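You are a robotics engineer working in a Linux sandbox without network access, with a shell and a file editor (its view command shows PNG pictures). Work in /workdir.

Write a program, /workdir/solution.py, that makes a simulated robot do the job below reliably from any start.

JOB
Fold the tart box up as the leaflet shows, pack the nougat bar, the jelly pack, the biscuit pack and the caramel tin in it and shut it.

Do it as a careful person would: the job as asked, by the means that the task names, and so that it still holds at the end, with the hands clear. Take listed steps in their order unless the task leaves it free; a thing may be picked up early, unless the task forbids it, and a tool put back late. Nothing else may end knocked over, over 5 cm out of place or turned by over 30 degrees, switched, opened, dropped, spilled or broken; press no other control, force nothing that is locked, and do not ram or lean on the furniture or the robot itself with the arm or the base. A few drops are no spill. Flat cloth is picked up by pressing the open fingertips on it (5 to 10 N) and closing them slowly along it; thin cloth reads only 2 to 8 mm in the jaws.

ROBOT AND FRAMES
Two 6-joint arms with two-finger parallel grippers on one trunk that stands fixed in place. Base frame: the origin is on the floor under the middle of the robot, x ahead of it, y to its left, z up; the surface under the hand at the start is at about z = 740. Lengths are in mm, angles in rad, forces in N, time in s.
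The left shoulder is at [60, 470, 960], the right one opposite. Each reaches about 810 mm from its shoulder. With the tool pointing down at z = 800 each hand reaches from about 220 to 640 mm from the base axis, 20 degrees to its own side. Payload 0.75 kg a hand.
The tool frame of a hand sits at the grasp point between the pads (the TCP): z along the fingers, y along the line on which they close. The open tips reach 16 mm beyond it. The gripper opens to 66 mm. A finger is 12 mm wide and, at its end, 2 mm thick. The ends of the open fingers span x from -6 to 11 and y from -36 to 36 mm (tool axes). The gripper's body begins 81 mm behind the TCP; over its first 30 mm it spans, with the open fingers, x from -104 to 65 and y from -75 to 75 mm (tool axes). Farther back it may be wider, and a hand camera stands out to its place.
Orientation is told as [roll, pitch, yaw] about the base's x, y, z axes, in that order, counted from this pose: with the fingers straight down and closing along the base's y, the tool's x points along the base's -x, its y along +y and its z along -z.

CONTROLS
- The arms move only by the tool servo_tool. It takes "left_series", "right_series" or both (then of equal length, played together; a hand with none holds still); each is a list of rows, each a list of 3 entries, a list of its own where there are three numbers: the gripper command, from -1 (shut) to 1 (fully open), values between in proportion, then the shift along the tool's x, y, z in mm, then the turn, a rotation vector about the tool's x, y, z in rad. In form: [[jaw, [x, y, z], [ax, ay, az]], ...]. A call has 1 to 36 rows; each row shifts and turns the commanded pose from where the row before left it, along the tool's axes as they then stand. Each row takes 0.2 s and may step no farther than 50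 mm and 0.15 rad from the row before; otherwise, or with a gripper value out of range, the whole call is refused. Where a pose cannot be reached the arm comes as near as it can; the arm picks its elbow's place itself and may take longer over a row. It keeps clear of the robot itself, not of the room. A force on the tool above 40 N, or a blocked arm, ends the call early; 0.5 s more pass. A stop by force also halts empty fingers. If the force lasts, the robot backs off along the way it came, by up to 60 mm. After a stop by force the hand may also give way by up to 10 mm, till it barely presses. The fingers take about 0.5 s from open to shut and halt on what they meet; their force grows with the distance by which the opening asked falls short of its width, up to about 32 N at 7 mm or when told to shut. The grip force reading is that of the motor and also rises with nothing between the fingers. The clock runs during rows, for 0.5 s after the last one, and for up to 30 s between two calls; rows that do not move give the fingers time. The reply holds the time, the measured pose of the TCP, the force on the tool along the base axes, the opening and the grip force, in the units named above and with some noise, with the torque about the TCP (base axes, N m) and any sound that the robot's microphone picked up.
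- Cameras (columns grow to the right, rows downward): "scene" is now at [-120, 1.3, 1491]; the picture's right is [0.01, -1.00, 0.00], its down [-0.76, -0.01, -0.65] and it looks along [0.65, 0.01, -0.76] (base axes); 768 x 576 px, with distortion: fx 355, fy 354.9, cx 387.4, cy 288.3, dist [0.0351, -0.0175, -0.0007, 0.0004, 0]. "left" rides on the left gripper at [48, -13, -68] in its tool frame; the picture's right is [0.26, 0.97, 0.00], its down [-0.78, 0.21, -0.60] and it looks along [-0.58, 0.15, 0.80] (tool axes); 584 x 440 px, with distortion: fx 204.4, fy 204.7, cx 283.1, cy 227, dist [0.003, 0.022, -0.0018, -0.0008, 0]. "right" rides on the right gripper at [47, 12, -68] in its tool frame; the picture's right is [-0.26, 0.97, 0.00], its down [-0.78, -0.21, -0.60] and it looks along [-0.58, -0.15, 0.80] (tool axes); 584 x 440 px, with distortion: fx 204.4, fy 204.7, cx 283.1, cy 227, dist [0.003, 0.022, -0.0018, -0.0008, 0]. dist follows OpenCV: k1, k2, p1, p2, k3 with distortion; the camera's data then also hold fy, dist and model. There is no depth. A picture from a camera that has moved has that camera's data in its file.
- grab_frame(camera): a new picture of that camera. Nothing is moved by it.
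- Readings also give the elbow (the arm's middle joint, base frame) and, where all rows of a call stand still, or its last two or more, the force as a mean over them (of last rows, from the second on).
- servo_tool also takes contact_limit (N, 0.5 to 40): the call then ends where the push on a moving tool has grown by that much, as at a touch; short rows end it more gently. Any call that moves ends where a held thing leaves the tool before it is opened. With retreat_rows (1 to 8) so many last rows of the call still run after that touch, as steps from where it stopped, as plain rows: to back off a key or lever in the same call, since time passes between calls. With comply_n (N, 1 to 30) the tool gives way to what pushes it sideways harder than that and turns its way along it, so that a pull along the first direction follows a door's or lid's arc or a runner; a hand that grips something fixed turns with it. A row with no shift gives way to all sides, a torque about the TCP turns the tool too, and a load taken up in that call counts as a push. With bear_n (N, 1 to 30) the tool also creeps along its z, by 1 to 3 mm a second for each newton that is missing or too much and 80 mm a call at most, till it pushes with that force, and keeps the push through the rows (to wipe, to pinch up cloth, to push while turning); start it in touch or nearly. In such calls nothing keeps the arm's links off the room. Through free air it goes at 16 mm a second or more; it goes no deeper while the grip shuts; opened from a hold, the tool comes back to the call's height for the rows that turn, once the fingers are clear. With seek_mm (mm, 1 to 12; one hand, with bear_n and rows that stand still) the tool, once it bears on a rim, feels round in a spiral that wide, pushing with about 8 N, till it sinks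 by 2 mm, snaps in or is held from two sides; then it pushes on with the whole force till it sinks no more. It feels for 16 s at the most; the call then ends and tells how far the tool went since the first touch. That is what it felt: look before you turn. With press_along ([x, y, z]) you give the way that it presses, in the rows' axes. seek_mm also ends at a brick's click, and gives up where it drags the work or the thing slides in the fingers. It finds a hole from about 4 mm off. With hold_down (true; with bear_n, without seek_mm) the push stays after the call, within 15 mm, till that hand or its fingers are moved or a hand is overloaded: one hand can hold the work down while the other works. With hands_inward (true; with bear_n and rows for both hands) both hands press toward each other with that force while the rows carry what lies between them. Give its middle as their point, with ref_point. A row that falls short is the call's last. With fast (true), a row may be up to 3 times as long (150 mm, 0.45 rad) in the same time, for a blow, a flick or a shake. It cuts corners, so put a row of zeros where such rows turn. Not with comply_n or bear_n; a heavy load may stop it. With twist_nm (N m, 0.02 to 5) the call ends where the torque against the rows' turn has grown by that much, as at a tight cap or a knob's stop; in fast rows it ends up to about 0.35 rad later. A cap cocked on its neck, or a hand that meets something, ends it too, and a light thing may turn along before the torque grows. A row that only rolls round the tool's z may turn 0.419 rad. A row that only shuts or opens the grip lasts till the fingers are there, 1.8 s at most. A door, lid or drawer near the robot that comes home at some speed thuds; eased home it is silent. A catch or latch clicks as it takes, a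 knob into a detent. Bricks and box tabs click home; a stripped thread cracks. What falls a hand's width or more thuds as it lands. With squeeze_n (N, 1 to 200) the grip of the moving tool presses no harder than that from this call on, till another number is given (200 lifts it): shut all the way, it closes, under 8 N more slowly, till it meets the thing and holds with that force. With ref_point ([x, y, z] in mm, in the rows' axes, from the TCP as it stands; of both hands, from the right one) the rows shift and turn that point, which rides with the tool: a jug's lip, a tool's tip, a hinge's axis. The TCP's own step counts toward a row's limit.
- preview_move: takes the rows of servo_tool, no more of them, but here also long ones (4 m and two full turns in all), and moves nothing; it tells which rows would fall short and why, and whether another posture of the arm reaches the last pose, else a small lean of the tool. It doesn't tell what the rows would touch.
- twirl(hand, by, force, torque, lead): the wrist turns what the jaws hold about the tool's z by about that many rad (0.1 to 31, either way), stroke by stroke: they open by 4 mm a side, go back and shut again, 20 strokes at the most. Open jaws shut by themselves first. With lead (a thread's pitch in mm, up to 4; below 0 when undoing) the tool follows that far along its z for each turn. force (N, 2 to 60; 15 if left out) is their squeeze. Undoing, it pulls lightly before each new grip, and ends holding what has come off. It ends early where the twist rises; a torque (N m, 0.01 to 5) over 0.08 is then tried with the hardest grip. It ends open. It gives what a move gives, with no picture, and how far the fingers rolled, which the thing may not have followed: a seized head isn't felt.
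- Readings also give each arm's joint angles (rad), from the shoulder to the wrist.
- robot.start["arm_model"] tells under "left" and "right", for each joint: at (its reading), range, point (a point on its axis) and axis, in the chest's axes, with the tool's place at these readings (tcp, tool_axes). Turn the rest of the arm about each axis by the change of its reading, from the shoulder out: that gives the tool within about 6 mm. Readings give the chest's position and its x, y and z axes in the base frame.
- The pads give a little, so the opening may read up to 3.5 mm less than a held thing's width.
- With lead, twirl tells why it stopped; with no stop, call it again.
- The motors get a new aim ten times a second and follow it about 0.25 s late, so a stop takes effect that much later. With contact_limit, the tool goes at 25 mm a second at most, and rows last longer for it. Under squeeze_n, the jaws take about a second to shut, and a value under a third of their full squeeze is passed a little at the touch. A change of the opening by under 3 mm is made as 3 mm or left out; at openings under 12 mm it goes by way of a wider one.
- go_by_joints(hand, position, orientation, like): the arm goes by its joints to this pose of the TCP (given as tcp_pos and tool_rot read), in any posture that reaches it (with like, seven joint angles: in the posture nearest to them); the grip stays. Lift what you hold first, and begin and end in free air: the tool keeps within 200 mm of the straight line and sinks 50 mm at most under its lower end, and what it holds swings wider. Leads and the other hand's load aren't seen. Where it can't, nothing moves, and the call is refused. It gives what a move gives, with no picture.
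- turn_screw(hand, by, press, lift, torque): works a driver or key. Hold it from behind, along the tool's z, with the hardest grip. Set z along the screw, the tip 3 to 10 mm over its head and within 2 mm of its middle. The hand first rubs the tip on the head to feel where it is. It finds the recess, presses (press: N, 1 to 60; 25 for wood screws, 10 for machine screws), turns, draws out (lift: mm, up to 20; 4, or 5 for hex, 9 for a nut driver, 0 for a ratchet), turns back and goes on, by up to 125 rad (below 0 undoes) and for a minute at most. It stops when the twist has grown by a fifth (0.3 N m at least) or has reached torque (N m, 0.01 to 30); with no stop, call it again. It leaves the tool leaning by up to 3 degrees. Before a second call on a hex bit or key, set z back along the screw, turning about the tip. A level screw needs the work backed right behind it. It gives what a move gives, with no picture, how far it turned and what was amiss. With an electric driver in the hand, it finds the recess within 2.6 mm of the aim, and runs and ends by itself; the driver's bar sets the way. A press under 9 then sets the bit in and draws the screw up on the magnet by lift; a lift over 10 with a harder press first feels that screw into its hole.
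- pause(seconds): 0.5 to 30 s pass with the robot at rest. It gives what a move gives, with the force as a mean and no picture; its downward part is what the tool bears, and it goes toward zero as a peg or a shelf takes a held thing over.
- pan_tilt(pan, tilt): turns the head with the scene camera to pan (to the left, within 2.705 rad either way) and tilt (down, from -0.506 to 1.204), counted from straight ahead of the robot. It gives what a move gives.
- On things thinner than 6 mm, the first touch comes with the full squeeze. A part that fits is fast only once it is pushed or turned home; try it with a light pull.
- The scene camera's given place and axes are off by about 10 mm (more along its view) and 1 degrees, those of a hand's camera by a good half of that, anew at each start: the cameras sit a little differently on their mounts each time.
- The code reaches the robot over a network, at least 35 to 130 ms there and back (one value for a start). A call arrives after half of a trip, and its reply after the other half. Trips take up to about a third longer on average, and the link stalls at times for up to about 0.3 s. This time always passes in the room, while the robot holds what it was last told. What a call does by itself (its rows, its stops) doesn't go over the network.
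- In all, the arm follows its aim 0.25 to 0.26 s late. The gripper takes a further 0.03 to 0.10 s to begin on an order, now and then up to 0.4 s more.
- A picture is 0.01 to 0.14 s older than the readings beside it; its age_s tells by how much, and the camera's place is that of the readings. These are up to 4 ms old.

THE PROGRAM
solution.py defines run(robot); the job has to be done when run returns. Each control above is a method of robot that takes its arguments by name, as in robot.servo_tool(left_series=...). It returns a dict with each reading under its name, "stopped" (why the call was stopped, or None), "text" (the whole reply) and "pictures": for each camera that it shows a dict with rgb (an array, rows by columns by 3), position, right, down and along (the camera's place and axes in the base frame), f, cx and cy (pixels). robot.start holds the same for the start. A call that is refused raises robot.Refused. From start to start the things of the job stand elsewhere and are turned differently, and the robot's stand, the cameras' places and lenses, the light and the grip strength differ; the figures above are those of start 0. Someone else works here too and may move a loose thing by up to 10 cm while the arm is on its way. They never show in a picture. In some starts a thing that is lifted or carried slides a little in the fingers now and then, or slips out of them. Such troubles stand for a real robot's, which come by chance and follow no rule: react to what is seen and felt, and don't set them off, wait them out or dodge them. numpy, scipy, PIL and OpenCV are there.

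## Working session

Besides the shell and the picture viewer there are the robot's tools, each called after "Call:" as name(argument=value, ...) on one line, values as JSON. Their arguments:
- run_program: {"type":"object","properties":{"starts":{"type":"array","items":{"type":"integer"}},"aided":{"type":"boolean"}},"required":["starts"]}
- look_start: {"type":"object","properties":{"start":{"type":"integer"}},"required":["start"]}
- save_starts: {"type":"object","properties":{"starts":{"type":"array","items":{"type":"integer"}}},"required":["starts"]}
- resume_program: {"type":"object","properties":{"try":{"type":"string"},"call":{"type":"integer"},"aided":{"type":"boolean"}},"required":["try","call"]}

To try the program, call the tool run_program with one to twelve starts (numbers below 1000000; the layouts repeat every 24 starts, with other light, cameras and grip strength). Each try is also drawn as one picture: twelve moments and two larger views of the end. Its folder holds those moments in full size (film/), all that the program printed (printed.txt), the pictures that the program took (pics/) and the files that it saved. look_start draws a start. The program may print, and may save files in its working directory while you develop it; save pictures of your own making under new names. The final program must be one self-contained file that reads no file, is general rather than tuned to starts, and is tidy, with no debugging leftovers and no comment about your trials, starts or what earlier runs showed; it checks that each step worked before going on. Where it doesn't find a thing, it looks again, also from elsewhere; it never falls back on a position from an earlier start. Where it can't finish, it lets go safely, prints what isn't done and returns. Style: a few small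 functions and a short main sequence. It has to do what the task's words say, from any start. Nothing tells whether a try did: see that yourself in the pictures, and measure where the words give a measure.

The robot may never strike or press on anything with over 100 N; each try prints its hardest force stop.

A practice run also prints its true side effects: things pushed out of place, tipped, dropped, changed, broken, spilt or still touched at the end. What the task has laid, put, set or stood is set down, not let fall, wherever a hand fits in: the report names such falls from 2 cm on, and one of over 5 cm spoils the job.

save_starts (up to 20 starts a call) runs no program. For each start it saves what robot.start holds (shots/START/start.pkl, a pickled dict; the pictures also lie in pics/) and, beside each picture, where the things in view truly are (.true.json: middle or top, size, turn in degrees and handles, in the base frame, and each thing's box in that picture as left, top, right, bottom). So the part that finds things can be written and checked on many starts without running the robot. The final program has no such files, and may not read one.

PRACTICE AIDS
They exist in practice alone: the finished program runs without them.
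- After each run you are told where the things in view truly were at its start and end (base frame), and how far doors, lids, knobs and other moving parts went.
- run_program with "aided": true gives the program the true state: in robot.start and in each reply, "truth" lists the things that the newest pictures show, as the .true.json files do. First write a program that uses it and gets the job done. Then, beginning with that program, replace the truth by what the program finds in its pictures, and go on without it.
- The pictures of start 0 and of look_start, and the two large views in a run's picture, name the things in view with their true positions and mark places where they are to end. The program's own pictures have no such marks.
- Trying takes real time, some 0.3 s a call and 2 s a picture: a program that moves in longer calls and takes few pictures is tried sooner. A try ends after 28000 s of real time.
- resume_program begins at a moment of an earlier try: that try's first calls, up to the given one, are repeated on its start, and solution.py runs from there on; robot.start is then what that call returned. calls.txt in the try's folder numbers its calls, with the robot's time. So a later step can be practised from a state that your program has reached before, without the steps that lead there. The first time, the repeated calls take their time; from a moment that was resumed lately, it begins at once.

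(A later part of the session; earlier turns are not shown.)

```bash
cd /workdir; ls runs/149_start216 runs/149_start216/film | head -40; python3 - <<'E'
from PIL import Image
import glob
for s in (216,218):
    im=Image.open(f'runs/149_start{s}/film.png'); print(im.size)
E
cat dev/hook.py
```

```text
runs/149_start216:
calls.txt
film
film.png
pics
printed.txt
solution.py

runs/149_start216/film:
00_0s.png
01_103s.png
02_274s.png
03_467s.png
04_602s.png
05_728s.png
06_837s.png
07_947s.png
08_1012s.png
09_1057s.png
10_1122s.png
11_1211s.png
(1280, 1000)
(1280, 1000)
"""Development only: truth, logging and resume points around main.py."""
import sys,pickle,glob,os,time,traceback; sys.path.insert(0,'/workdir/dev')
import main
from main import *
np.set_printoptions(precision=1,suppress=True,linewidth=220)
MID={'':(0,0),'back wall':(0,117.3),'front wall':(0,-117.3),'inner wall':(0,-174.6),'lid':(0,229.2),'lid flap':(0,336.7),'wall top':(0,-146.2),'left back ear':(-112,116.7),'right back ear':(112,116.7),'left front ear':(-112.1,-117.5),'right front ear':(112.1,-117.5),'left lid wing':(-101.9,232.7),'right lid wing':(101.9,232.7),'left side':(-112.2,0),'right side':(112.2,0)}
class G: T={}; fresh={}; n=0; t=0; out=None; views=[]
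def log(*a):
    if G.out is None: G.out=open('log.txt','w',buffering=1)
    print(f'[{G.n} {G.t:.0f}s]',*a,file=G.out)
def true_pose(T=None,fresh=None):
    T=T or G.T; fresh=fresh or G.fresh; b=T['tart box']; a=[];w=[]
    for k,m in MID.items():
        t=fresh.get(('tart box '+k).strip())
        if t and (not k or t['centre'][2]<743 and all(abs(T.get('tart box '+j,{}).get('now',0))<3 for j in MID if j and (j==k or (j[-4:]=='side' and k.endswith('ear') and j[0]==k[0])))): a.append(m); w.append(t['centre'][:2])
    a=np.array(a,float);w=np.array(w)
    if len(a)<3: return vec(*b['centre'][:2],b['yaw']+90)
    a0=a-a.mean(0); b0=w-w.mean(0); yaw=np.degrees(np.arctan2((a0[:,0]*b0[:,1]-a0[:,1]*b0[:,0]).sum(),(a0*b0).sum()))
    return vec(*(w.mean(0)-np.array([[cos(yaw),-sin(yaw)],[sin(yaw),cos(yaw)]])@a.mean(0)),yaw+90)
def tname(box,name):
    near,far=('left','right') if box.way(0,1)[1]>0 else ('right','left')
    return 'tart box '+name.replace('near',near).replace('far',far).replace('wing','lid wing').replace('flap','lid flap')
def true_angles(box,T=None): return np.array([(T or G.T).get(tname(box,n),{}).get('now',0.) for n in NAMES])
def off(box): d=box.pose-true_pose(); d[2]=(d[2]+180)%360-180; return d
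def state(box):
    b=G.T.get('tart box'); sh=lambda k:''.join(w[0] for w in k.split()).replace('fw','fw' if 'wall' in k else 'fW') if ' ' in k else k
    if not b: return ''
    return f"box {b['centre'][0]:.0f},{b['centre'][1]:.0f},{b['centre'][2]:.0f} {b['yaw']:.0f} t{b['tilt']} "+' '.join(f"{sh(n)}{'=' if tname(box,n) in G.fresh else '~'}{a:.0f}" for n,a in zip(NAMES,true_angles(box)) if abs(a)>.9)
_call=Rig.call
def call(s,control,**a):
    G.n+=1; r=_call(s,control,**a); G.t=r.get('time_s',G.t); G.reply=r
    if 'truth' in r: G.fresh={t['name']:t for t in r['truth']}; G.T.update(G.fresh)
    ex=[l[:170] for l in r.get('text','').split('\n') if not l.startswith(('time_s','left_','right_','chest','head pan','stops so far')) and 'joints allow' not in l and l and 'left_tcp_pos' in r and 'picture' not in l]
    if ex: log('  !!',ex)
    return r
Rig.call=call
def save(tag,rig,*things):
    robot,rig.robot=rig.robot,None
    pickle.dump((rig,things,G.T,G.n),open(tag+'.pkl','wb')); rig.robot=robot; log('SAVED',tag)
def load(robot,tag,*runs):
    """Finds the saved state that belongs to this resumed start."""
    for run in runs:
        for f in glob.glob(f'/workdir/runs/{run}*/{tag}.pkl'):
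            rig,things,T,n=pickle.load(open(f,'rb'))
            if all(np.linalg.norm(a.reading[0]-robot.start[a.name+'_tcp_pos'])<1.5 for a in rig.arms):
                rig.robot=robot; G.T,G.n=T,n; G.fresh=dict(T); return (rig,*things)
    rig.robot=robot; G.T,G.n=T,n; G.fresh=dict(T); log('state differs')
    for a in rig.arms: a.read(robot.start); a.restart(True)
    return (rig,*things)
def pack_view(v):
    return dict(jpg=cv2.imencode('.png',np.clip(v.rgb+.5,0,255).astype(np.uint8))[1],name=v.owner.name,position=v.position,axes=v.axes,focal=v.focal,centre=v.centre,dist=None,gains=v.owner.gains.copy())
def to_mine(p):
    """A true pose in the program's own frame."""
    t0,m0=G.T['_gauge']; d=m0[2]-t0[2]; return vec(*(m0[:2]+np.array([[cos(d),-sin(d)],[sin(d),cos(d)]])@(p[:2]-t0[:2])),p[2]+d)
def wrap(name,before=None,after=None):
    f=getattr(main,name)
    def g(*a,**k):
        if before: before(*a,**k)
        r=f(*a,**k)
        if after: after(r,*a,**k)
        return r
    setattr(main,name,g)
def _cal(ok,rig,box,*a):
    if 'tart box' in G.T:
        t=true_pose(); t[2]=box.pose[2]-off(box)[2]; G.T['_gauge']=t,box.pose.copy()
    log('fit',ok,len(G.misses),'%.2f'%np.median(abs(G.misses)),'off',off(box) if 'tart box' in G.T else '',*[np.r_[np.degrees(a.errors[:6]),a.errors[6:9]].round() for a in rig.arms])
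wrap('calibrate',after=_cal)
wrap('adjust',after=lambda r,*a:setattr(G,'misses',r))
wrap('match_shape',after=lambda r,*a:setattr(G,'score',r[0]))
wrap('track_blank',after=lambda r,rig,box:log('blank',box.pose))
wrap('slide',before=lambda arm,t,spot:log('slide',t.name,t.pose,spot[:2]))
wrap('check_grip',before=lambda arm,t:log('grip',t.name,arm.width,arm.grip))
_find=Thing.find
def find(s,view,*a):
    ok=_find(s,view,*a); t=G.T.get(s.name)
    if view.owner.name!='scene' or not ok: log('find',s.name,view.owner.name,'%.2f'%G.score,s.pose if ok else None,'true',(to_mine(vec(*t['centre'][:2],t['yaw'])),t['centre'][2],t.get('tilt')) if t else '')
    return ok
Thing.find=find
_view=Rig.view
def view(s,o):
    v=_view(s,o); v.fresh=dict(G.fresh); return v
Rig.view=view
def find_rig(views): return G.job.rig
def truth_survey(box,views,panels=()):
    rig=G.job.rig; fresh={}
    for v in views: fresh.update(v.fresh)
    G.fresh=fresh; before=box.pose.copy(),box.angles.copy()
    p=to_mine(true_pose()); p[2]=box.pose[2]+(p[2]-box.pose[2]+180)%360-180
    if G.T['tart box']['tilt']<4: box.pose[:]=p
    box.angles[:]=true_angles(box)
    record(box,views,panels,before,p,box.angles.copy()); log(state(box))
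def record(box,views,panels,before,pose,angles):
    rig=G.job.rig; robot,rig.robot=rig.robot,None; st=pickle.dumps((rig,G.job,G.T)); rig.robot=robot
    pickle.dump(dict(state=st,views=[pack_view(v) for v in views],panels=panels,before=before,pose=pose,angles=angles,tilt=G.T.get('tart box',{}).get('tilt'),fresh=[tname(box,n) in G.fresh for n in NAMES]),open(f'look{G.n:03d}.pkl','wb'))
_stroke=main.stroke
def stroke(arm,S,length,angle,more):
    G.trace=[]
    try: _stroke(arm,S,length,angle,more)
    finally: log(f'stroke {angle:.0f} p{S.pitch}',' '.join(G.trace[1:-1])); G.trace=None
main.stroke=stroke; G.trace=None
_go=Arm.go
def go(s,*a,**k):
    _go(s,*a,**k)
    if G.trace is not None: G.trace.append(f'w{s.width:.0f}/g{s.grip:.0f}')
Arm.go=go
def _print(*a): log('PRINT',*a)
main.print=_print
def steps(job,first=0,last=99):
    G.job=job
    try:
        for k,step in list(enumerate(main.STEPS))[first:last+1]:
            log('==',step.__name__)
            if not any(attempt(job.rig,step.__name__,step,job) for _ in range(2)): raise Failed('gave up')
            save(f'after{k}',job.rig,job)
    except Exception as e:
        log('FAILED',repr(e),[f'{f.name}:{f.lineno}' for f in traceback.extract_tb(e.__traceback__)][1:]); print('FAILED',k,repr(e))
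def _gs(s): return {k:v for k,v in s.__dict__.items() if k!='tint'}
def _ss(s,d): s.__dict__.update(d); s.tint={t.name:t.tint for t in things_to_pack()}[s.name]
Thing.__getstate__=_gs; Thing.__setstate__=_ss
def traced(fn,box,names,pics=('scene',),split=True):
    """Runs fn with each waypoint as a call of its own, and logs the angles and the tracking error."""
    def go(s,*ways,**k):
        for part in ([(w,) for w in ways] if split else [ways]):
            _go(s,*part,**k); fresh={}; F=(vec(*G.reply[s.name+'_wrist_force'])@box.axes).round()
            for o in pics: s.rig.call('grab_frame',camera=s.name if o=='own' else o); fresh.update(G.fresh)
            a=true_angles(box); G.steps=getattr(G,'steps',0)+1
            if G.steps>getattr(G,'limit',999): raise Failed('limit')
            log(box.local(s.goal[0]).round(),'e',(box.local(s.pose[0])-box.local(s.goal[0])).round(),'w%.0f g%.0f'%(s.width,s.grip),'F',F,
                ' '.join(f"{a[NAMES.index(n)]:.0f}"+'~'*(tname(box,n) not in fresh) for n in names),'b',box.local(vec(*G.T['tart box']['centre']))[:2].round())
    old=Arm.go; Arm.go=go
    try: fn()
    finally: Arm.go=old
def load_look(robot,run,n):
    """Resumes at a look: the state saved with it."""
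    d=pickle.load(open(glob.glob(f'/workdir/runs/{run}*/look{n:03d}.pkl')[0],'rb'))
    rig,job,T=pickle.loads(d['state']); rig.robot=robot; G.T,G.n,G.job=T,n,job; G.fresh=dict(T)
    assert all(np.linalg.norm(a.reading[0]-robot.start[a.name+'_tcp_pos'])<1.5 for a in rig.arms),'wrong moment'
    return rig,job
wrap('hold',after=lambda r,box,arm,*a:log('pin',arm.load[2],np.round(arm.force),np.round(arm.pose[0]-arm.goal[0])))
_fc=Arm.find_command
def fc(s):
    _fc(s); s.after=3
Arm.find_command=fc
_tr=Arm.travel
def trv(s,*a):
    _tr(s,*a)
    if getattr(s,'after',0): s.after-=1; log('  e',s.name,np.round(s.pose[0]-s.goal[0]))
Arm.travel=trv
def trace(name,names,**k):
    f=getattr(main,name); setattr(main,name,lambda box,arm: traced(lambda:f(box,arm),box,names,**{'split':False,**k}))

def stroke_traced(box,arm,panel,fn=None,pics=True):
    S,L=crease_of(box,arm,panel); old=Arm.go
    def go(s,*ways,**k):
        _go(s,*ways,**k); p,R=s.pose; y=R[:,1]*np.sign(R[:,1]@S.out); f=lambda q:'%.1f,%.1f'%((q-S.origin)@S.out,q[2]-TABLE)
        F=vec(*s.force); t=''
        if pics: s.rig.call('grab_frame',camera=s.name); t='%.1f'%true_angles(box)[NAMES.index(panel)]
        log('in',f(p-y*s.width/2),'out',f(p+y*s.width/2),'along %.1f'%((p-S.origin)@S.housing),'tilt %.1f'%np.degrees(np.arcsin(y[2])),'g%.0f'%s.grip,'F',np.round([F@S.out,F@S.housing,F[2]]),t)
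    Arm.go=go
    try: (fn or _stroke)(arm,S,L,box[panel],0)
    finally: Arm.go=old

_po=main.press_over
def po(box,arm,panel,angle):
    g=Arm.go; tr=[]
    def go(s,*a,**k):
        g(s,*a,**k); tr.append('%.0f/%s'%(np.linalg.norm(s.load[:3]),','.join('%.0f'%v for v in box.local(s.pose[0])[::2])))
    Arm.go=go
    try: _po(box,arm,panel,angle)
    finally: Arm.go=g; log('press',panel,angle,len(tr),' '.join(tr[-4:-2]))
main.press_over=po
Arm.carrying=False

_survey=main.survey
SHORT={n:''.join(w[0] for w in n.replace('wing','Wing').split()) for n in NAMES}
def logged_survey(box,views,panels=()):
    before=box.pose.copy(),box.angles.copy(); _survey(box,views,panels)
    if '_gauge' not in G.T:
        record(box,views,panels,before,box.pose.copy(),box.angles.copy())
        return log('see',box.pose.round(),' '.join(f"{SHORT[n]}{box[n]:.0f}" for n in panels))
    fresh={}
    for v in views: fresh.update(v.fresh)
    G.fresh=fresh; p=to_mine(true_pose()); p[2]=box.pose[2]+(p[2]-box.pose[2]+180)%360-180; A=true_angles(box)
    record(box,views,panels,before,p,A); e=box.pose-p
    log('see',*box.pose.round().astype(int),'E %.0f %.0f %.1f'%tuple(e) if abs(e[:2]).max()>1.9 or abs(e[2])>.9 else '','tilt%d'%G.T['tart box']['tilt'] if G.T['tart box']['tilt'] else '',
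        ' '.join(f"{SHORT[n]}{box[n]:.0f}"+(f"({'' if tname(box,n) in fresh else '~'}{a:.0f})" if abs(a-box[n])>2.5 else '') for n,a in zip(NAMES,A) if n in panels or abs(a-box[n])>9 and tname(box,n) in fresh and n not in('tabs',)))
main.survey=logged_survey
_wait=Rig.wait
def wait(s,t):
    _wait(s,t)
    if t==8 and getattr(G,'tucking',0): log('tuck z',G.job.box.local(G.job.front.pose[0]).round(),G.job.box.local(G.job.front.goal[0]).round())
Rig.wait=wait
wrap('tuck_flap',before=lambda *a:setattr(G,'tucking',1))
wrap('match_circle',after=lambda r,*a:setattr(G,'score',r[0]))
```

```bash
cd /workdir; cat dev/src/b_arm.py; cat dev/src/d_card.py
```

```text
# ---------------------------------------------------------------- the robot

TIP = vec(3.9, 0, 15.5)                          # between the fingertips, in the tool frame
WRIST = 215.                                     # from the fingertips back to the wrist's centre
MOVING = [0, 1, 3, 4, 5, 6]                      # the joints that an arm really has
STIFFNESS = vec(150, 265, 230, 40, 110, 40)      # N m per rad
DOWNWARD = np.diag([-1., 1., -1.])


class Arm:
    """A soft arm. Poses are those of the fingertips; a waypoint is (position, axes, opening, load)."""

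    def __init__(self, rig, name, start):
        model, chest = start['arm_model'][name], vec(*start['chest position'])
        self.rig, self.name = rig, name
        self.model_joints = np.array(model['at'])[MOVING]
        self.model_pose = vec(*model['tcp']) + chest, Rotation.from_matrix(np.array(model['tool_axes']).T).as_matrix()
        self.pivots, self.axes = np.array(model['point'])[MOVING] + chest, unit(np.array(model['axis'])[MOVING])
        self.limits = np.array(model['range'])[MOVING].T + [[.02], [-.02]]
        self.shoulder = self.pivots[1]
        self.side = np.sign(self.shoulder[1])
        self.errors = np.zeros(12)               # of the joint readings, then of the camera's place and axes
        self.gains = np.ones(3)                  # of the camera's colours
        self.heading = np.zeros(6)               # the way each joint moved last
        self.read(start)
        self.restart(unsure=False)
        self.opening, self.carrying = self.width, False
        (p, R), camera = self.reading, View(start['pictures'][name], self)
        self.mount = (camera.position - p) @ R, R.T @ camera.axes

    def chain(self, joints):
        """The TCP's position and axes, its Jacobian and the joints' pivots."""
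        R, shift, pivots, axes = np.eye(3), np.zeros(3), [], []
        for axis, pivot, turn in zip(self.axes, self.pivots, spin(self.axes * (joints - self.model_joints)[:, None])):
            pivots.append(R @ pivot + shift)
            axes.append(R @ axis)
            shift, R = shift + R @ (pivot - turn @ pivot), R @ turn
        p, pivots, axes = R @ self.model_pose[0] + shift, np.array(pivots), np.array(axes)
        return p, R @ self.model_pose[1], np.vstack([np.cross(axes, p - pivots).T, axes.T]), pivots

    def read(self, reply):
        """Takes over a reply's readings; the tool's pose refines the coarser joint angles."""
        self.reading = (vec(*reply[self.name + '_tcp_pos']),
                        Rotation.from_euler('xyz', reply[self.name + '_tool_rot']).as_matrix() @ DOWNWARD)
        self.width, self.grip, self.force = (reply[self.name + k] for k in ('_grip_width', '_grasp_force', '_wrist_force'))
        joints, weight = np.array(reply[self.name + '_joint angles'])[MOVING], np.repeat([10., 2500.], 3)
        p, R, J, _ = self.chain(joints)
        J, miss = J * weight[:, None], np.r_[self.reading[0] - p, R @ turn_between(R, self.reading[1])] * weight
        self.joints = joints + np.linalg.solve(J.T @ J + np.eye(6) * 2000 ** 2, J.T @ miss)

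    def restart(self, unsure):
        self.command, self.aim, self.load, self.unsure = self.reading, self.joints.copy(), NO_LOAD, unsure
        self.pinning = False

    def take_up_again(self, reading):
        """A stop of the other arm makes this one slack as well, with its command set to where it was read."""
        self.command, load, self.load = reading, self.load, NO_LOAD
        if not self.unsure:
            self.go((None, None, None, load))

    def tips(self, joints):
        p, R, _, _ = self.chain(joints + self.errors[:6])
        return p + R @ TIP, R

    @property
    def pose(self):
        return self.tips(self.joints)

    @property
    def goal(self):
        return self.tips(self.aim)

    def camera(self, view=None):
        """The hand camera's true place and axes, for a view or else in the tool frame."""
        p, R = self.chain(view.joints + self.errors[:6])[:2] if view else (np.zeros(3), np.eye(3))
        return p + R @ (self.mount[0] + self.errors[6:9]), R @ spin(self.errors[9:]) @ self.mount[1]

    def solve(self, p, R, joints):
        """Joint readings for a pose, searched from the given ones; None where it is out of reach."""
        weight = np.repeat([1., 200.], 3)
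        for _ in range(80):
            now, axes, J, _ = self.chain(joints + self.errors[:6])
            J, miss = J * weight[:, None], np.r_[p - R @ TIP - now, axes @ turn_between(axes, R)] * weight
            if abs(miss).max() < .02:
                break
            step = np.linalg.solve(J.T @ J + 4 * np.eye(6), J.T @ miss)
            joints = np.clip(joints + step * min(1, .3 / abs(step).max()), *self.limits)
        return joints if np.linalg.norm(miss) < 2 else None

    def posture(self, p, R):
        """Joint readings for a pose with the elbow up and the wrist bent downward."""
        x, y, _ = p - R[:, 2] * WRIST - self.shoulder
        for roll in (0, -2.2, 2.2):
            joints = self.solve(p, R, vec(-np.arctan2(y, x), .5, 1.3, 0, 1.1, roll))
            if joints is not None:
                return joints
        raise Failed(f'the {self.name} hand cannot reach {np.round(p)}')

    def lead(self, joints, load):
        """How far the command has to lie beyond these joint angles, for friction, sag and the load on the tips."""
        p, R, J, pivots = self.chain(joints)

        def lever(joint, point):
            return -np.cross(J[3:, joint], point - pivots[joint])[2] / 500

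        upper = vec(lever(1, pivots[2]), lever(1, pivots[4]), lever(1, p))
        lower = vec(lever(2, pivots[4]), lever(2, p))
        sag = vec(-.6, upper @ (6.2, 23.4, 2.2) - 16.6, lower @ (-33.4, 6.3) + 11.5,
                  23 * lever(3, p) + 1.6, 8 * lever(4, p) + 3, -2)
        friction = vec(2.7, 10.5 + 4.4 * upper.sum(), np.clip(15 - 6.7 * lower.sum(), 5, 10), 3.3, 3.9, 3.4)
        wrench = np.r_[load[:3], load[3:] + np.cross(R @ TIP, load[:3])]
        return (friction * self.heading - sag + J.T @ wrench / STIFFNESS) / 1000

    def line(self, waypoints, step=30, angle=6):
        """A path of (joints, opening, load) along straight lines; what a waypoint leaves out stays as it is."""
        (p, R), joints, opening, load, path = self.goal, self.aim, self.opening, self.load, []
        for waypoint in waypoints:
            P, Q, opening, new_load = [old if new is None else new
                                       for old, new in zip((p, R, opening, load), (*waypoint, None, None, None, None))]
            new_load, turn = np.r_[new_load, np.zeros(6 - len(new_load))], turn_between(R, Q)
            sizes = np.linalg.norm([(P - p) / step, np.degrees(turn) / angle, (new_load - load)[:3] / 5], axis=1)
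            for part in np.linspace(0, 1, int(max(sizes) - 1e-3) + 2)[1:]:
                joints = self.solve(p + (P - p) * part, R @ spin(turn * part), joints)
                if joints is None:
                    raise Failed(f'the {self.name} hand cannot reach {np.round(P)}')
                path.append((joints, opening, load + (new_load - load) * part))
            p, R, load = P, Q, new_load
        return path

    def swing(self, p, R, opening):
        """A path by the joints through free air, whose height changes evenly."""
        end, path = self.posture(p, R), []
        count = int(max(abs(end - self.aim) / vec(.07, .07, .08, .12, .12, .13))) + 2
        for joints, height in zip(np.linspace(self.aim, end, count)[1:], np.linspace(self.goal[0][2], p[2], count)[1:]):
            now, axes = self.tips(joints)
            level = self.solve(vec(*now[:2], height), axes, joints)
            path.append((joints if level is None or abs(level - joints).max() > .4 else level, opening, NO_LOAD))
        return path

    def rows(self, path):
        """The rows for servo_tool, each with the number of the path's step that it belongs to."""
        (p, R), resting, rows = self.command, self.joints, []
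        for number, (joints, opening, load) in enumerate(path):
            moves = abs(joints - resting) > .002
            self.heading = np.where(moves, np.sign(joints - resting), self.heading)
            resting = np.where(moves, joints, resting)
            P, Q, _, _ = self.chain(joints + self.lead(joints, load))
            turn, jaw = turn_between(R, Q), float(np.clip(opening / 33 - 1, -1, 1))
            count = int(max(np.linalg.norm(P - p) / 49, np.linalg.norm(turn) / .148)) + 1
            for _ in range(count):
                rows.append((number, [jaw, ((P - p) @ R / count).tolist(), (turn / count).tolist()]))
                R = R @ spin(turn / count)
            p, R, self.aim, self.opening, self.load = P, Q, joints, opening, load
        self.command = p, R
        return rows

    def go(self, *waypoints, step=30, angle=6, **options):
        self.rig.play({self: self.line(waypoints, step, angle)}, **options)

    def rise(self, height=90):
        p, self.pinning = self.goal[0], False
        if p[2] < TABLE + height - 5:
            self.go((None, None, None, NO_LOAD), (vec(*p[:2], TABLE + height),))

    def back_out(self):
        """Sets down what it carries, lets go, and withdraws along the fingers or else upward."""
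        if self.carrying and self.width > 15:
            with contextlib.suppress(Failed):
                self.go((vec(*self.goal[0][:2], TABLE + 8), None, 0), contact_limit=10)
        (p, R), self.carrying = self.goal, False
        if p[2] < TABLE + 85:
            self.go((None, None, min(66, self.width + 12), NO_LOAD), (), squeeze_n=200)
            if self.solve(p - R[:, 2] * 45, R, self.aim) is not None:
                self.go((p - R[:, 2] * 45,), step=15)
            self.rise()

    def find_command(self):
        """After a stop the commanded pose is only roughly known; rocking every joint to and fro shows it."""
        rocked = np.clip(self.aim + .05 * np.sign(self.chain(self.aim)[2][2] + 1e-6), *self.limits)
        for weight, joints in ((1, rocked), (.5, self.aim)):
            self.rig.play({self: [(joints, self.opening, NO_LOAD)] * 3})
            (p, R), (P, Q) = self.command, self.chain(self.joints + self.lead(self.joints, NO_LOAD))[:2]
            self.command = p + (P - p) * weight, R @ spin(turn_between(R, Q) * weight)
        self.unsure = False

    def travel(self, p, R, opening, height=90):
        """Rises, then swings to a pose above p; after a stop it tries once more, higher up."""
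        def hop(height):
            self.rise(height)
            if self.unsure:
                self.find_command()
            self.rig.play({self: self.swing(vec(*p[:2], max(p[2], TABLE + height)), R, opening)})

        try:
            hop(height)
        except Failed:
            hop(height + 30)

    def pointer(self, p, lean=0, away=None):
        """Axes for poking at p: the wrist leans 'away' or to the shoulder, at least as far as the reach asks."""
        home = (self.shoulder - p) * LEVEL
        away = unit(home) if away is None else away
        while np.linalg.norm(home - away * WRIST * sin(lean)) > 555 and (lean < 47 or away @ unit(home) < .999):
            lean, away = (lean + 1, away) if lean < 47 else (lean, unit(away + unit(home) * .04))
        return attitude(-away * sin(lean) - UP * cos(lean), np.cross(UP, away), UP - away)

    def park(self):
        p = vec(290, self.side * 520, 930)
        if np.linalg.norm(self.goal[0] - p) > 15:
            self.travel(p, self.pointer(p), 66)


class Head:
    """The scene camera, with the errors of its given place and axes."""
    name, joints = 'scene', None

    def __init__(self):
        self.errors, self.gains = np.zeros(6), np.ones(3)

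    def camera(self, view):
        return view.given[0] + self.errors[:3], spin(self.errors[3:]) @ view.given[1]


class Rig:
    """The robot's two arms and its head."""

    def __init__(self, robot):
        self.robot, self.head, self.clicks = robot, Head(), 0
        self.anchor = None                       # the hand that is to hold the box down, with its place and force
        self.arms = Arm(self, 'left', robot.start), Arm(self, 'right', robot.start)

    def call(self, control, **arguments):
        try:
            reply = getattr(self.robot, control)(**arguments)
        except self.robot.Refused as refusal:
            raise Failed(f'{control} was refused: {refusal}')
        if 'left_tcp_pos' in reply:
            for arm in self.arms:
                arm.read(reply)
        self.clicks += sum(line.count('click') for line in reply['text'].splitlines() if 'heard' in line)
        return reply

    def play(self, paths, **options):
        """Runs a path for one arm or for both."""
        rows = {arm: arm.rows(path) for arm, path in paths.items()}
        length = max(map(len, rows.values()))
        for series in rows.values():
            number, (jaw, _, _) = series[-1]
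            series += [(number, [jaw, [0, 0, 0], [0, 0, 0]])] * (length - len(series))
        for first in range(0, length, 36):
            resting = {arm: arm.reading for arm in self.arms if arm not in rows}
            reply = self.call('servo_tool', **options, **{
                arm.name + '_series': [row for _, row in series[first:first + 36]] for arm, series in rows.items()})
            if reply['stopped'] or 'out of reach' in reply['text']:
                for arm in self.arms:
                    if arm in rows or f'({arm.name} hand)' in reply['text']:
                        arm.restart(unsure=True)
                for arm, reading in resting.items():
                    if reply['stopped']:
                        arm.take_up_again(reading)
                if 'left the tool' not in reply['text']:
                    raise Failed(reply['stopped'] or 'a pose was out of reach')
                reached = first + int(re.search(r'in row (\d+)', reply['text'])[1]) - 1
                return self.play({arm: paths[arm][rows[arm][reached][0]:] for arm in rows}, **options)

    def back_out(self):
        """Withdraws the working hands; where one cannot, the holding hand makes way first."""
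        try:
            for arm in self.arms:
                if not arm.pinning:
                    arm.back_out()
        except Failed:
            for arm in sorted(self.arms, key=lambda arm: not arm.pinning):
                with contextlib.suppress(Failed):
                    arm.back_out()

    def park(self):
        """Takes both hands out of the head's sight of the table."""
        self.anchor = None
        for arm in sorted(self.arms, key=lambda arm: arm.pinning):
            arm.park()

    def wait(self, seconds):
        self.call('pause', seconds=seconds)

    def view(self, owner):
        """A new picture from the head or from a hand."""
        return View(self.call('grab_frame', camera=owner.name)['pictures'][owner.name], owner).placed()


# ---------------------------------------------------------------- the box

def both_halves(*corners):
    return [*corners, *[(-x, y) for x, y in corners[::-1]]]


def blank():
    """Each panel of the flat blank: its parent, a point of its crease, the way out from there, and its corners."""
    panels = {
        'base': (None, (0, 0), (0, 1), both_halves((86.5, -91.6), (86.5, 91.6))),
        'front wall': ('base', (0, -91.6), (0, -1), both_halves((86.5, -142.5), (86.5, -91.6))),
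        'wall top': ('front wall', (0, -142.5), (0, -1), both_halves((82.8, -149.5), (82.8, -142.5))),
        'inner wall': ('wall top', (0, -149.5), (0, -1), both_halves((82.8, -199.7), (82.8, -149.5))),
        'tabs': ('inner wall', (0, -199.7), (0, -1), both_halves((60, -202.3), (60, -199.7))),
        'back wall': ('base', (0, 91.6), (0, 1), both_halves((86.5, 91.6), (86.5, 142.6))),
        'lid': ('back wall', (0, 142.6), (0, 1), both_halves((82, 142.6), (82, 315.8))),
        'flap': ('lid', (0, 315.8), (0, 1), both_halves((77.5, 315.8), (65.3, 358.6)))}
    for where, s in (('near', -1), ('far', 1)):
        for name, parent, crease, out, corners in (
                ('side', 'base', (86.5, -55), (1, 0), [(86.5, -88.2), (138, -88.2), (138, 88.2), (86.5, 88.2)]),
                ('front ear', where + ' side', (112, -88.2), (0, -1),
                 [(88, -149), (125, -149), (136.2, -131), (136.2, -88.2), (88, -88.2)]),
                ('back ear', where + ' side', (112, 88.2), (0, 1),
                 [(88, 88.2), (136.2, 88.2), (136.2, 128), (125, 146.5), (88, 146.5)]),
                ('wing', 'lid', (82, 245), (1, 0),
                 [(82, 149), (99, 154.3), (113, 171.5), (125.3, 198), (125.3, 293.4), (82, 308.5)])):
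            panels[f'{where} {name}'] = (parent, (crease[0] * s, crease[1]), (out[0] * s, out[1]),
                                         [(x * s, y) for x, y in corners[::s]])
    return panels


PANELS = blank()
NAMES = list(PANELS)
THICKNESS = 3.


def slab(corners):
    """A panel's faces as rows of (normal, distance), and points along its edges as rows of (point, tangent)."""
    corners = np.c_[corners, np.zeros(len(corners))]
    faces, points = [vec(0, 0, 1, THICKNESS), vec(0, 0, -1, 0)], []
    for a, b in zip(corners, np.roll(corners, -1, 0)):
        length, tangent = np.linalg.norm(b - a), unit(b - a)
        faces.append(np.r_[np.cross(tangent, UP), np.cross(tangent, UP) @ a])
        for along in np.linspace(3, length - 3, int(length / 6) * (length > 12)):
            points += [np.r_[a + tangent * along + UP * z, tangent] for z in (.5, THICKNESS - .3)]
    return np.array(faces), np.array(points)


FACES, POINTS = zip(*(slab(corners) for *_, corners in PANELS.values()))
CORNERS = [np.array([(x, y, z) for x, y in corners for z in (0, THICKNESS)]) for *_, corners in PANELS.values()]
OWNERS = np.repeat(np.arange(len(NAMES)), [len(points) for points in POINTS])
POINTS = np.vstack(POINTS)


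class Box:
    """Where the box lies (x, y of its base's middle, and the direction of its Y) and how far each crease is folded."""

    def __init__(self, pose):
        self.pose, self.angles = vec(*pose), np.zeros(len(NAMES))

    def __getitem__(self, panel):
        return self.angles[NAMES.index(panel)]

    def __setitem__(self, panel, angle):
        self.angles[NAMES.index(panel)] = angle

    @property
    def axes(self):
        y = vec(cos(self.pose[2]), sin(self.pose[2]), 0)
        return np.column_stack([np.cross(y, UP) * np.sign(y[1]), y, UP])

    def way(self, x, y, z=0):
        return self.axes @ vec(x, y, z)

    def at(self, x, y, z=0):
        return vec(*self.pose[:2], TABLE) + self.way(x, y, z)

    def local(self, points):
        return (points - self.at(0, 0)) @ self.axes

    def lid_height(self):
        return 51 * sin(self['back wall']) + 173 * sin(self['back wall'] + self['lid'])

    def placements(self):
        """For each panel the matrix and the shift that take it from the flat blank to its place."""
        creases = np.array([(*crease, THICKNESS / 2, out[1], -out[0], 0) for _, crease, out, _ in PANELS.values()])
        turns, placed = spin(creases[:, 3:] * np.radians(self.angles)[:, None]), {None: (self.axes, self.at(0, 0))}
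        for name, pivot, turn in zip(NAMES, creases[:, :3], turns):
            R, shift = placed[PANELS[name][0]]
            placed[name] = R @ turn, shift + R @ (pivot - turn @ pivot)
        return [np.array([placed[name][k] for name in NAMES]) for k in (0, 1)]

    def points(self, chosen):
        """Those of the points on the panels' edges, and their tangents."""
        R, shift = (each[OWNERS[chosen]] for each in self.placements())
        return (R @ POINTS[chosen, :3, None])[..., 0] + shift, (R @ POINTS[chosen, 3:, None])[..., 0]

    def depths(self, origin, rays):
        """For each panel, how far along the rays they meet it; infinite for a miss."""
        depths = []
        for faces, R, shift in zip(FACES, *self.placements()):
            slope = faces[:, :3] @ R.T @ rays.T + 1e-12
            meet = (faces[:, 3] - faces[:, :3] @ R.T @ (origin - shift))[:, None] / slope
            enter, leave = np.where(slope < 0, meet, 0).max(0), np.where(slope > 0, meet, np.inf).min(0)
            depths.append(np.where(enter < leave, enter, np.inf))
        return np.array(depths)

    def outline_term(self, view, reach):
        """Finds the box's outline against the table near where it is expected, as a term for adjust."""
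        points, tangents = self.points(slice(None))
        rays = points - view.placed().position
        across = unit(np.cross(rays, tangents))
        free = {k: np.isinf(self.depths(view.position, rays + across * k)).all(0) for k in (-6, -.3, .3, 6)}
        sign = 1. * (free[.3] & free[6]) - (free[-.3] & free[-6])
        chosen = np.flatnonzero(sign)
        pixels, normals = normals_of(view, points[chosen], tangents[chosen], (across * sign[:, None])[chosen])
        found, targets = view.edges(pixels, normals, reach, card_to_table)
        chosen, targets, normals = chosen[found], targets[found], normals[found]
        return ((self.pose, self.angles, view.owner.errors),
                lambda: ((view.placed().project(self.points(chosen)[0]) - targets) * normals).sum(1))


class Evidence:
    """What a picture tells of the box: where there is card and where table, and where edges run. The dark hands
    and the floor beyond the table tell nothing."""

    def __init__(self, view, edge):
        self.view, colours, inside = view, view.colours(), view.beyond(edge)
        table = np.uint8(is_table(colours) & inside)
        level = np.percentile(colours[1][table > 0], 60) if table.any() else 100
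        clear = cv2.morphologyEx(table * (colours[1] > .4 * level), cv2.MORPH_OPEN, np.ones((7, 7)))
        top, lit = np.zeros_like(table), colours[0] > .4 * level
        if clear.any():
            cv2.fillConvexPoly(top, cv2.convexHull(cv2.findNonZero(clear)), 1)
        self.card = np.float32(np.where(lit * top * is_card(colours), 1, -1. * (table | lit * top)))
        self.known = np.float32(cv2.erode(table | lit, np.ones((5, 5))))
        self.slopes = [[self.known * slope for slope in np.gradient(plane)[::-1]]
                       for plane in (np.log(colours[0] + 20), 3 * warmth(colours))]

    def cover(self, box):
        """How many more pixels of card than of table the box's shape covers."""
        shape = np.zeros(self.card.shape, np.uint8)
        for corners, R, shift in zip(CORNERS, *box.placements()):
            pixels = np.int32(self.view.project(corners @ R.T + shift) * 16)
            cv2.fillConvexPoly(shape, cv2.convexHull(pixels), 1, shift=4)
        return cv2.mean(self.card, shape)[0] * cv2.countNonZero(shape)

    def sharpness(self, box, chosen):
        """How well the picture shows those edges of the box that face it, weighted by their length in pixels."""
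        points, tangents = box.points(chosen)
        visible = box.depths(self.view.position, points - self.view.position).min(0) > .995
        pixels = self.view.project(points[visible])
        along = self.view.project((points + tangents * 6)[visible]) - pixels + 1e-9
        normals = unit(along)[:, ::-1] * (1, -1)
        slope = np.hypot(*[sample(x, pixels) * normals[:, 0] + sample(y, pixels) * normals[:, 1] for x, y in self.slopes])
        shown = np.minimum(slope / .12, 1) - .3 * sample(self.known, pixels)
        return shown @ np.minimum(np.linalg.norm(along, axis=1), 12)


def family(panel):
    """A panel and all that hang on it."""
    return [panel] + [member for name in NAMES if PANELS[name][0] == panel for member in family(name)]


def best_of(array, candidates, score):
    """Sets an array to the candidate with the highest score."""
    def rated(candidate):
        array[:] = candidate
        return score()
    array[:] = max(candidates, key=rated)


def plausible(box, panel):
    """The least and the greatest angle that a panel can have come to; sides and wings fall back only a little."""
    if 'ear' in panel:
        return -50, 110
    return max(-2, box[panel] - 30) if 'side' in panel or 'wing' in panel else -2, 110


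def foldings(box, ranges, step):
    """The box's angles with every choice for some panels. The narrow wall top goes along with the inner wall."""
    choices = np.array(list(itertools.product(*(np.arange(*ends, step) for _, ends in ranges))))
    candidates = np.tile(box.angles, (len(choices), 1))
    candidates[:, [NAMES.index(panel) for panel, _ in ranges]] = choices
    candidates[:, NAMES.index('wall top')] = np.clip(candidates[:, NAMES.index('inner wall')] * 1.3 - 35, 0, 85)
    return candidates


def fit_shape(box, evidence, ranges, fold_first):
    """A copy of the box, folded and shifted in turn so that it covers the card in the pictures, and its score.
    Where nothing has been folded, nobody may have held it, and it is searched for all around."""
    def from_head():
        return evidence[0].cover(box)

    def from_all():
        return 4 * from_head() + sum(each.cover(box) for each in evidence[1:])

    def shift(step, count, score):
        before, moves = box.pose.copy(), sorted(range(-count, count + 1), key=abs)
        best_of(box.pose, before + vec(*itertools.product(moves, moves, moves[:3])) * (step, step, step / 2.5), score)
        return (box.pose != before).any()

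    box = copy.deepcopy(box)
    if fold_first:
        best_of(box.angles, foldings(box, ranges, 12), from_all)
    else:
        shift(*(12, 3) if ranges else (25, 4), from_head)
    for step, score in ((12, from_head), (6, from_head), (3, from_all)):
        for _ in range(3):
            if not shift(step, 1, score):
                break
    best_of(box.angles, foldings(box, ranges, 6), from_all)
    return from_all(), box


def fit_outline(box, views, panels, reaches):
    loose = [name in panels or box[name] != 0 and name != 'wall top' for name in NAMES]
    unknowns = [(box.pose, box.pose.copy(), vec(5, 5, 2)), (box.angles, box.angles.copy(), 4 * vec(*loose))]
    for reach in reaches:
        adjust([box.outline_term(view, reach * (1 if view.owner.name == 'scene' else 3)) for view in views], unknowns, .7)


def survey(box, views, panels=()):
    """Fits the box's pose and the angles of these panels to the pictures, of which the first is the head's:
    roughly by its shape, then by its edges."""
    evidence = [Evidence(view, near_edge(views[0])) for view in views]
    ranges = [(panel, plausible(box, panel)) for panel in panels]
    _, rough = max((fit_shape(box, evidence, ranges[:2], first) for first in (True, False)), key=lambda fit: fit[0])
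    box.pose[:], box.angles[:] = rough.pose, rough.angles
    for _ in range(2):
        fit_outline(box, views, panels, (3, 2))
        for panel, ends in ranges:
            chosen = np.isin(OWNERS, [NAMES.index(member) for member in family(panel)])
            best_of(box.angles, foldings(box, [(panel, ends)], 1.5),
                    lambda: sum(each.cover(box) + 4 * each.sharpness(box, chosen) for each in evidence))
    fit_outline(box, views, panels, (1.5,))


def find_blank(view):
    """The flat blank, by matching its shape to the picture as seen from above."""
    grid = ground((-200, 1050), (-750, 750), 5, 2)
    colours = view.colours(view.project(grid))
    score, pose = match_shape(grid, is_card(colours) * 1. - is_table(colours),
                              [corners for *_, corners in PANELS.values()], range(2, 360, 4), 25, 1)
    return Box(pose) if score > .95 else None
```

View /workdir/runs/149_start216/film.png

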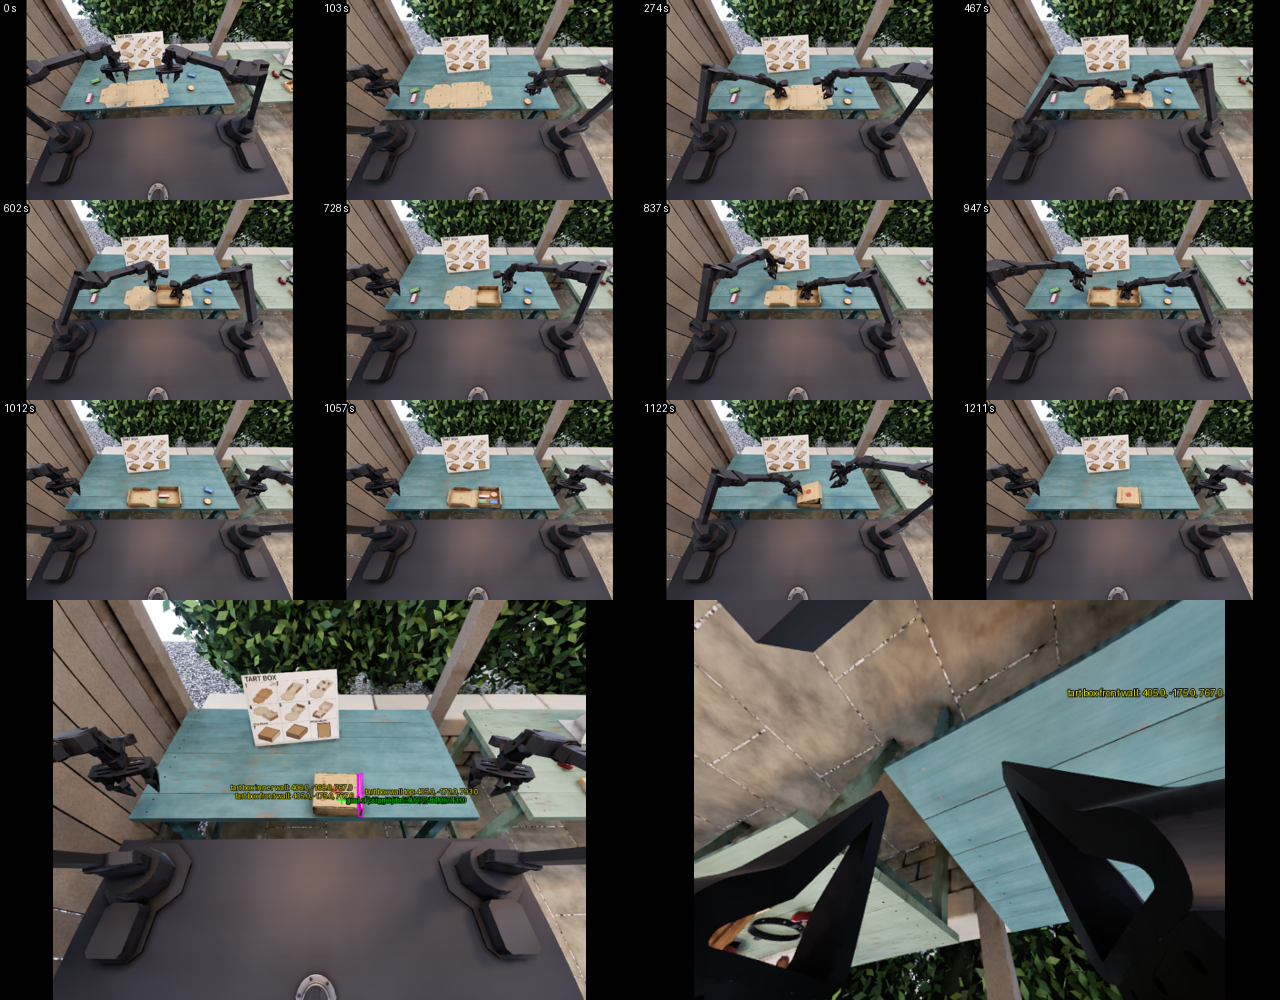

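View /workdir/runs/149_start218/film.png

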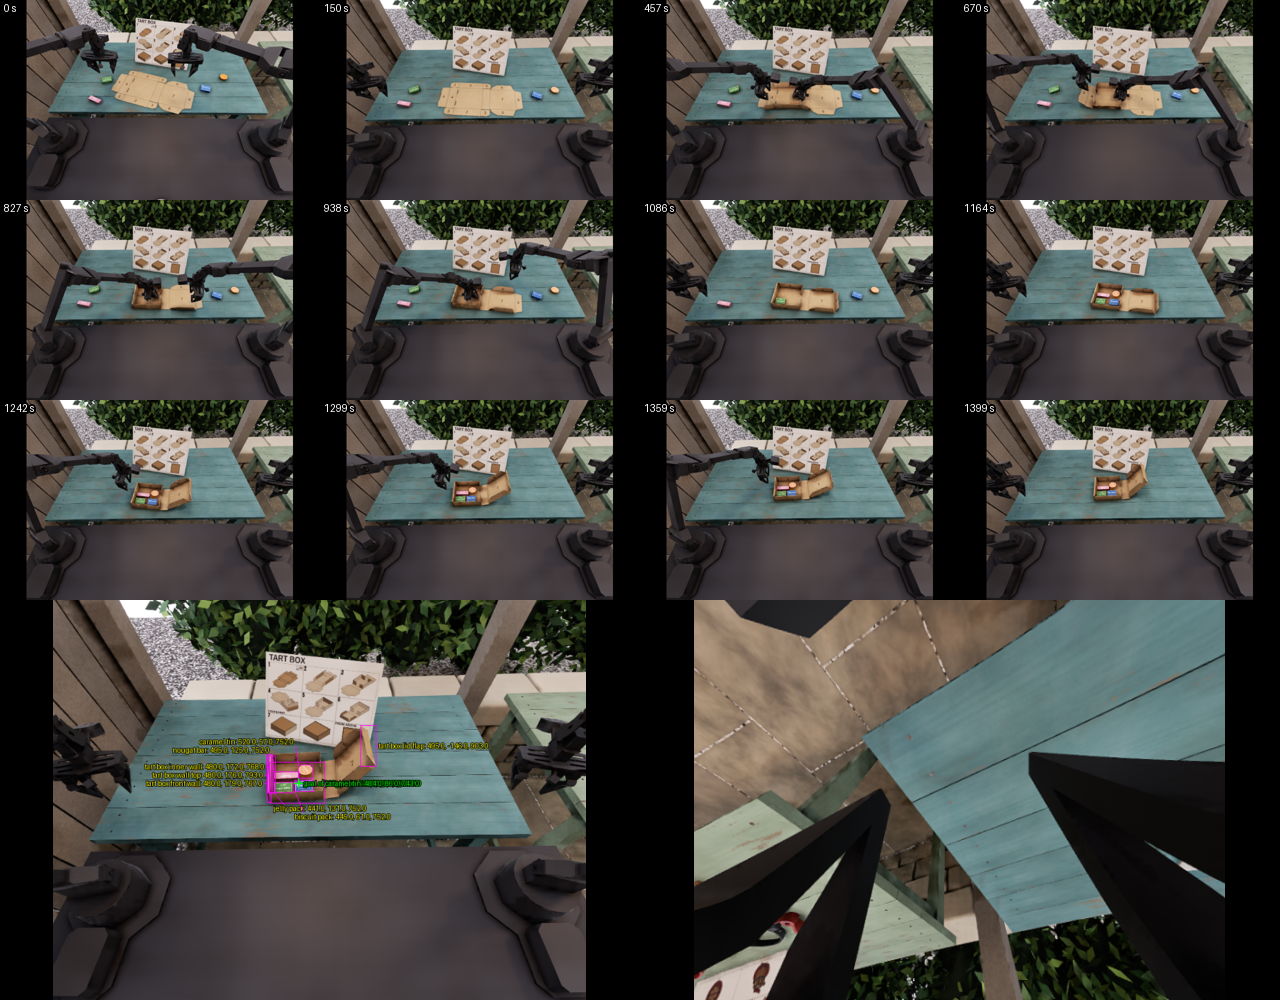

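```bash
cd /workdir; ls runs/150_start218 | head -20; cat runs/150_start218/solution.py | head -30; grep -n "" runs/150_start218/log.txt | tail -45 | cut -c1-170; cat dev/mk.sh dev/ed.py
```

```text
after0.pkl
after1.pkl
after2.pkl
after3.pkl
after4.pkl
after5.pkl
after6.pkl
calls.txt
film
film.png
log.txt
look1000.pkl
look1011.pkl
look1022.pkl
look1033.pkl
look1039.pkl
look183.pkl
look189.pkl
look199.pkl
look209.pkl
import sys; sys.path.insert(0,'/workdir/dev')
from hook import *
def run(robot):
    trace('lower_lid',['back wall','lid','near wing','far wing','near side','far side','near back ear','far back ear'],split=True,pics=('scene',))
    steps(Job(robot),0,7)
255:[916 1656s] tuck z [ -4. -83.  38.] [  0. -77.  47.]
256:[920 1662s] see 427 90 269 E -1 2 0.5  bw10(1) l6(~18)
257:[927 1687s] tuck z [ -3. -83.  39.] [  0. -77.  47.]
258:[931 1692s] see 427 90 269 E -1 2 0.5  bw10(1) l6(~18)
259:[931 1692s] PRINT While trying to shut the lid: 3 tries to tuck the flap in were not enough.
260:[937 1710s] see 426 90 269 E -2 2 0.7  bw10(1) l6(~18)
261:[941 1723s] see 427 90 269 E -1 2 0.6  
262:[943 1728s] pin -23.0 [ 4. -4. 27.] [-1.  2. -3.]
263:[946 1733s] see 429 87 268   bw-1 l22(18) f80(78)
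264:[949 1740s] [ -0. 342.  14.] e [ 2. -0.  2.] w0 g26 F [-5.  3.  4.] 1~ 18 92~ 95 89 89 89~ 78~ b [-2.  2.]
265:[951 1742s] [ -0. 297.  14.] e [ 1. -1.  2.] w0 g26 F [-5.  3.  4.] 1~ 19 92 95 89 89~ 89~ 78~ b [-2.  2.]
266:[953 1743s] [ -0. 294.  37.] e [-1. -1.  2.] w0 g26 F [ 7. -2. -5.] 1~ 22 92 95 89 89~ 89~ 78~ b [-2.  2.]
267:[955 1744s] [ -0. 285.  72.] e [ 2. -2.  3.] w0 g26 F [ 0. -2. -6.] 1~ 27 92 95 89 89~ 89~ 78~ b [-3.  2.]
268:[957 1745s] [ -0. 271. 104.] e [ 1. -0.  2.] w0 g26 F [-1.  2. -5.] 1~ 34 92 95 89 89~ 89~ 78~ b [-3.  2.]
269:[959 1746s] [ -0. 251. 133.] e [1. 0. 1.] w0 g26 F [-0.  1. -5.] 1~ 41 92 95 89 89~ 89~ 78~ b [-3.  2.]
270:[961 1747s] [ -0. 226. 159.] e [1. 1. 0.] w0 g25 F [-0.  2. -6.] 1~ 48 92 95 89 89~ 89~ 78~ b [-3.  2.]
271:[963 1748s] [ -0. 197. 179.] e [-0.  2. -2.] w0 g26 F [-6.  6. -0.] 1~ 57 92 95 89 89~ 89~ 78~ b [-3.  2.]
272:[965 1749s] [ -0. 165. 194.] e [ 0.  2. -2.] w0 g26 F [-7.  5.  0.] 1~ 60 92 95 89 89~ 89~ 78~ b [-3.  2.]
273:[967 1750s] [ -0. 130. 203.] e [-0.  2. -2.] w0 g26 F [-7.  6. -2.] 1~ 60~ 92 95 89 89 89 78~ b [-3.  2.]
274:[969 1751s] [ -0.  95. 206.] e [-1.  1. -2.] w0 g25 F [-7.  7. -3.] 1~ 60~ 92~ 95 89 89 89 78 b [-3.  2.]
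275:[971 1752s] [ -0.  79. 202.] e [-2. -2. -2.] w0 g26 F [-7.  8. -0.] 1 60~ 92~ 95~ 89 89 89 78 b [-3.  2.]
276:[973 1753s] [ -0.  60. 194.] e [-2. -1. -3.] w0 g25 F [-8.  8. -1.] 1 60~ 92~ 95~ 89 89 89 78 b [-3.  2.]
277:[975 1754s] [ -0.  44. 179.] e [-2. -0. -3.] w0 g25 F [-7.  9. -0.] 1 60~ 92~ 95~ 89 89 89 78 b [-3.  2.]
278:[977 1755s] [ -0.  30. 166.] e [-3. -0. -4.] w0 g25 F [-7.  9.  0.] 1 60~ 92~ 95~ 89 89 89 78 b [-3.  2.]
279:[979 1757s] [ -0.  18. 152.] e [-2. -0. -5.] w0 g26 F [-8.  9.  0.] 1 60~ 92~ 95~ 89 89 89 78 b [-3.  2.]
280:[981 1758s] [ -0.   9. 137.] e [-2. -1. -5.] w0 g26 F [-8. 10.  0.] 1 60~ 92~ 95~ 89 89 89 78 b [-3.  2.]
281:[983 1759s] [ -0.   3. 121.] e [-2.  1. -6.] w0 g26 F [-8. 11.  1.] 1 60~ 92~ 95~ 89 89 89 78 b [-3.  2.]
282:[985 1760s] [ -0.  -1. 106.] e [-2.  1. -8.] w0 g26 F [-8. 12.  0.] 1 60~ 92~ 95~ 89 89 89 78 b [-3.  2.]
283:[987 1761s] [-0. 15. 99.] e [-2.  0. -7.] w0 g26 F [-10.  14.  -1.] 1 60~ 92~ 95~ 89 89 89 78 b [-3.  2.]
284:[989 1763s] [-0. 58. 79.] e [-2.  0. -5.] w66 g0 F [ 10. -14.  -2.] 1 60~ 92~ 95~ 89 89 89 78 b [-3.  2.]
285:[991 1764s] [-0. 81. 66.] e [-4.  1. -8.] w66 g0 F [  9. -11.  -2.] 1 60~ 92~ 95~ 89 89 89 78 b [-3.  2.]
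286:[993 1766s] [ 0. 76. 56.] e [-5.  2. -9.] w66 g0 F [ 8. -8. -4.] 1 60~ 92~ 95~ 89 89 89 78 b [-3.  2.]
287:[995 1767s] [-0. 74. 58.] e [-1.  2. -7.] w60 g0 F [-0.  1. -4.] 1 60~ 92~ 95~ 89 89 89 78 b [-3.  2.]
288:[997 1768s] [-0. 74. 58.] e [-1.  2. -6.] w60 g0 F [-1.  2. -4.] 1 60~ 92~ 95~ 89 89 89 78 b [-3.  2.]
289:[1000 1771s] see 428 89 269   bw-1 l20 f77
290:[1007 1796s] tuck z [ -3. -83.  38.] [  0. -77.  47.]
291:[1011 1801s] see 427 90 269   bw11(1) l4(~19)
292:[1018 1826s] tuck z [ -4. -83.  39.] [  0. -77.  47.]
293:[1022 1832s] see 427 88 269   bw-2 l22(~19)
294:[1029 1857s] tuck z [ -3. -84.  39.] [  0. -77.  47.]
295:[1033 1862s] see 428 88 269   bw-2 l22(~19)
296:[1033 1862s] PRINT While trying to shut the lid: 3 tries to tuck the flap in were not enough.
297:[1039 1880s] see 426 91 269 E -1 2 0.6  bw12(1) l4(~19)
298:[1040 1888s] PRINT While trying to shut_the_lid: 2 tries to shut the lid were not enough.
299:[1040 1888s] FAILED Failed('gave up') []
#!/bin/sh
cat /workdir/dev/src/[a-z]_*.py > /workdir/dev/main.py
def sub(f,a,b):
    f='/workdir/dev/src/'+f.replace('.py','')+'.py'; s=open(f).read(); assert s.count(a)==1,(f,a,s.count(a)); open(f,'w').write(s.replace(a,b))
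def cut(f,a,b,new):
    f='/workdir/dev/src/'+f.replace('.py','')+'.py'; s=open(f).read(); i=s.index(a); j=s.index(b,i+1) if b else len(s); open(f,'w').write(s[:i]+new+s[j:])
```

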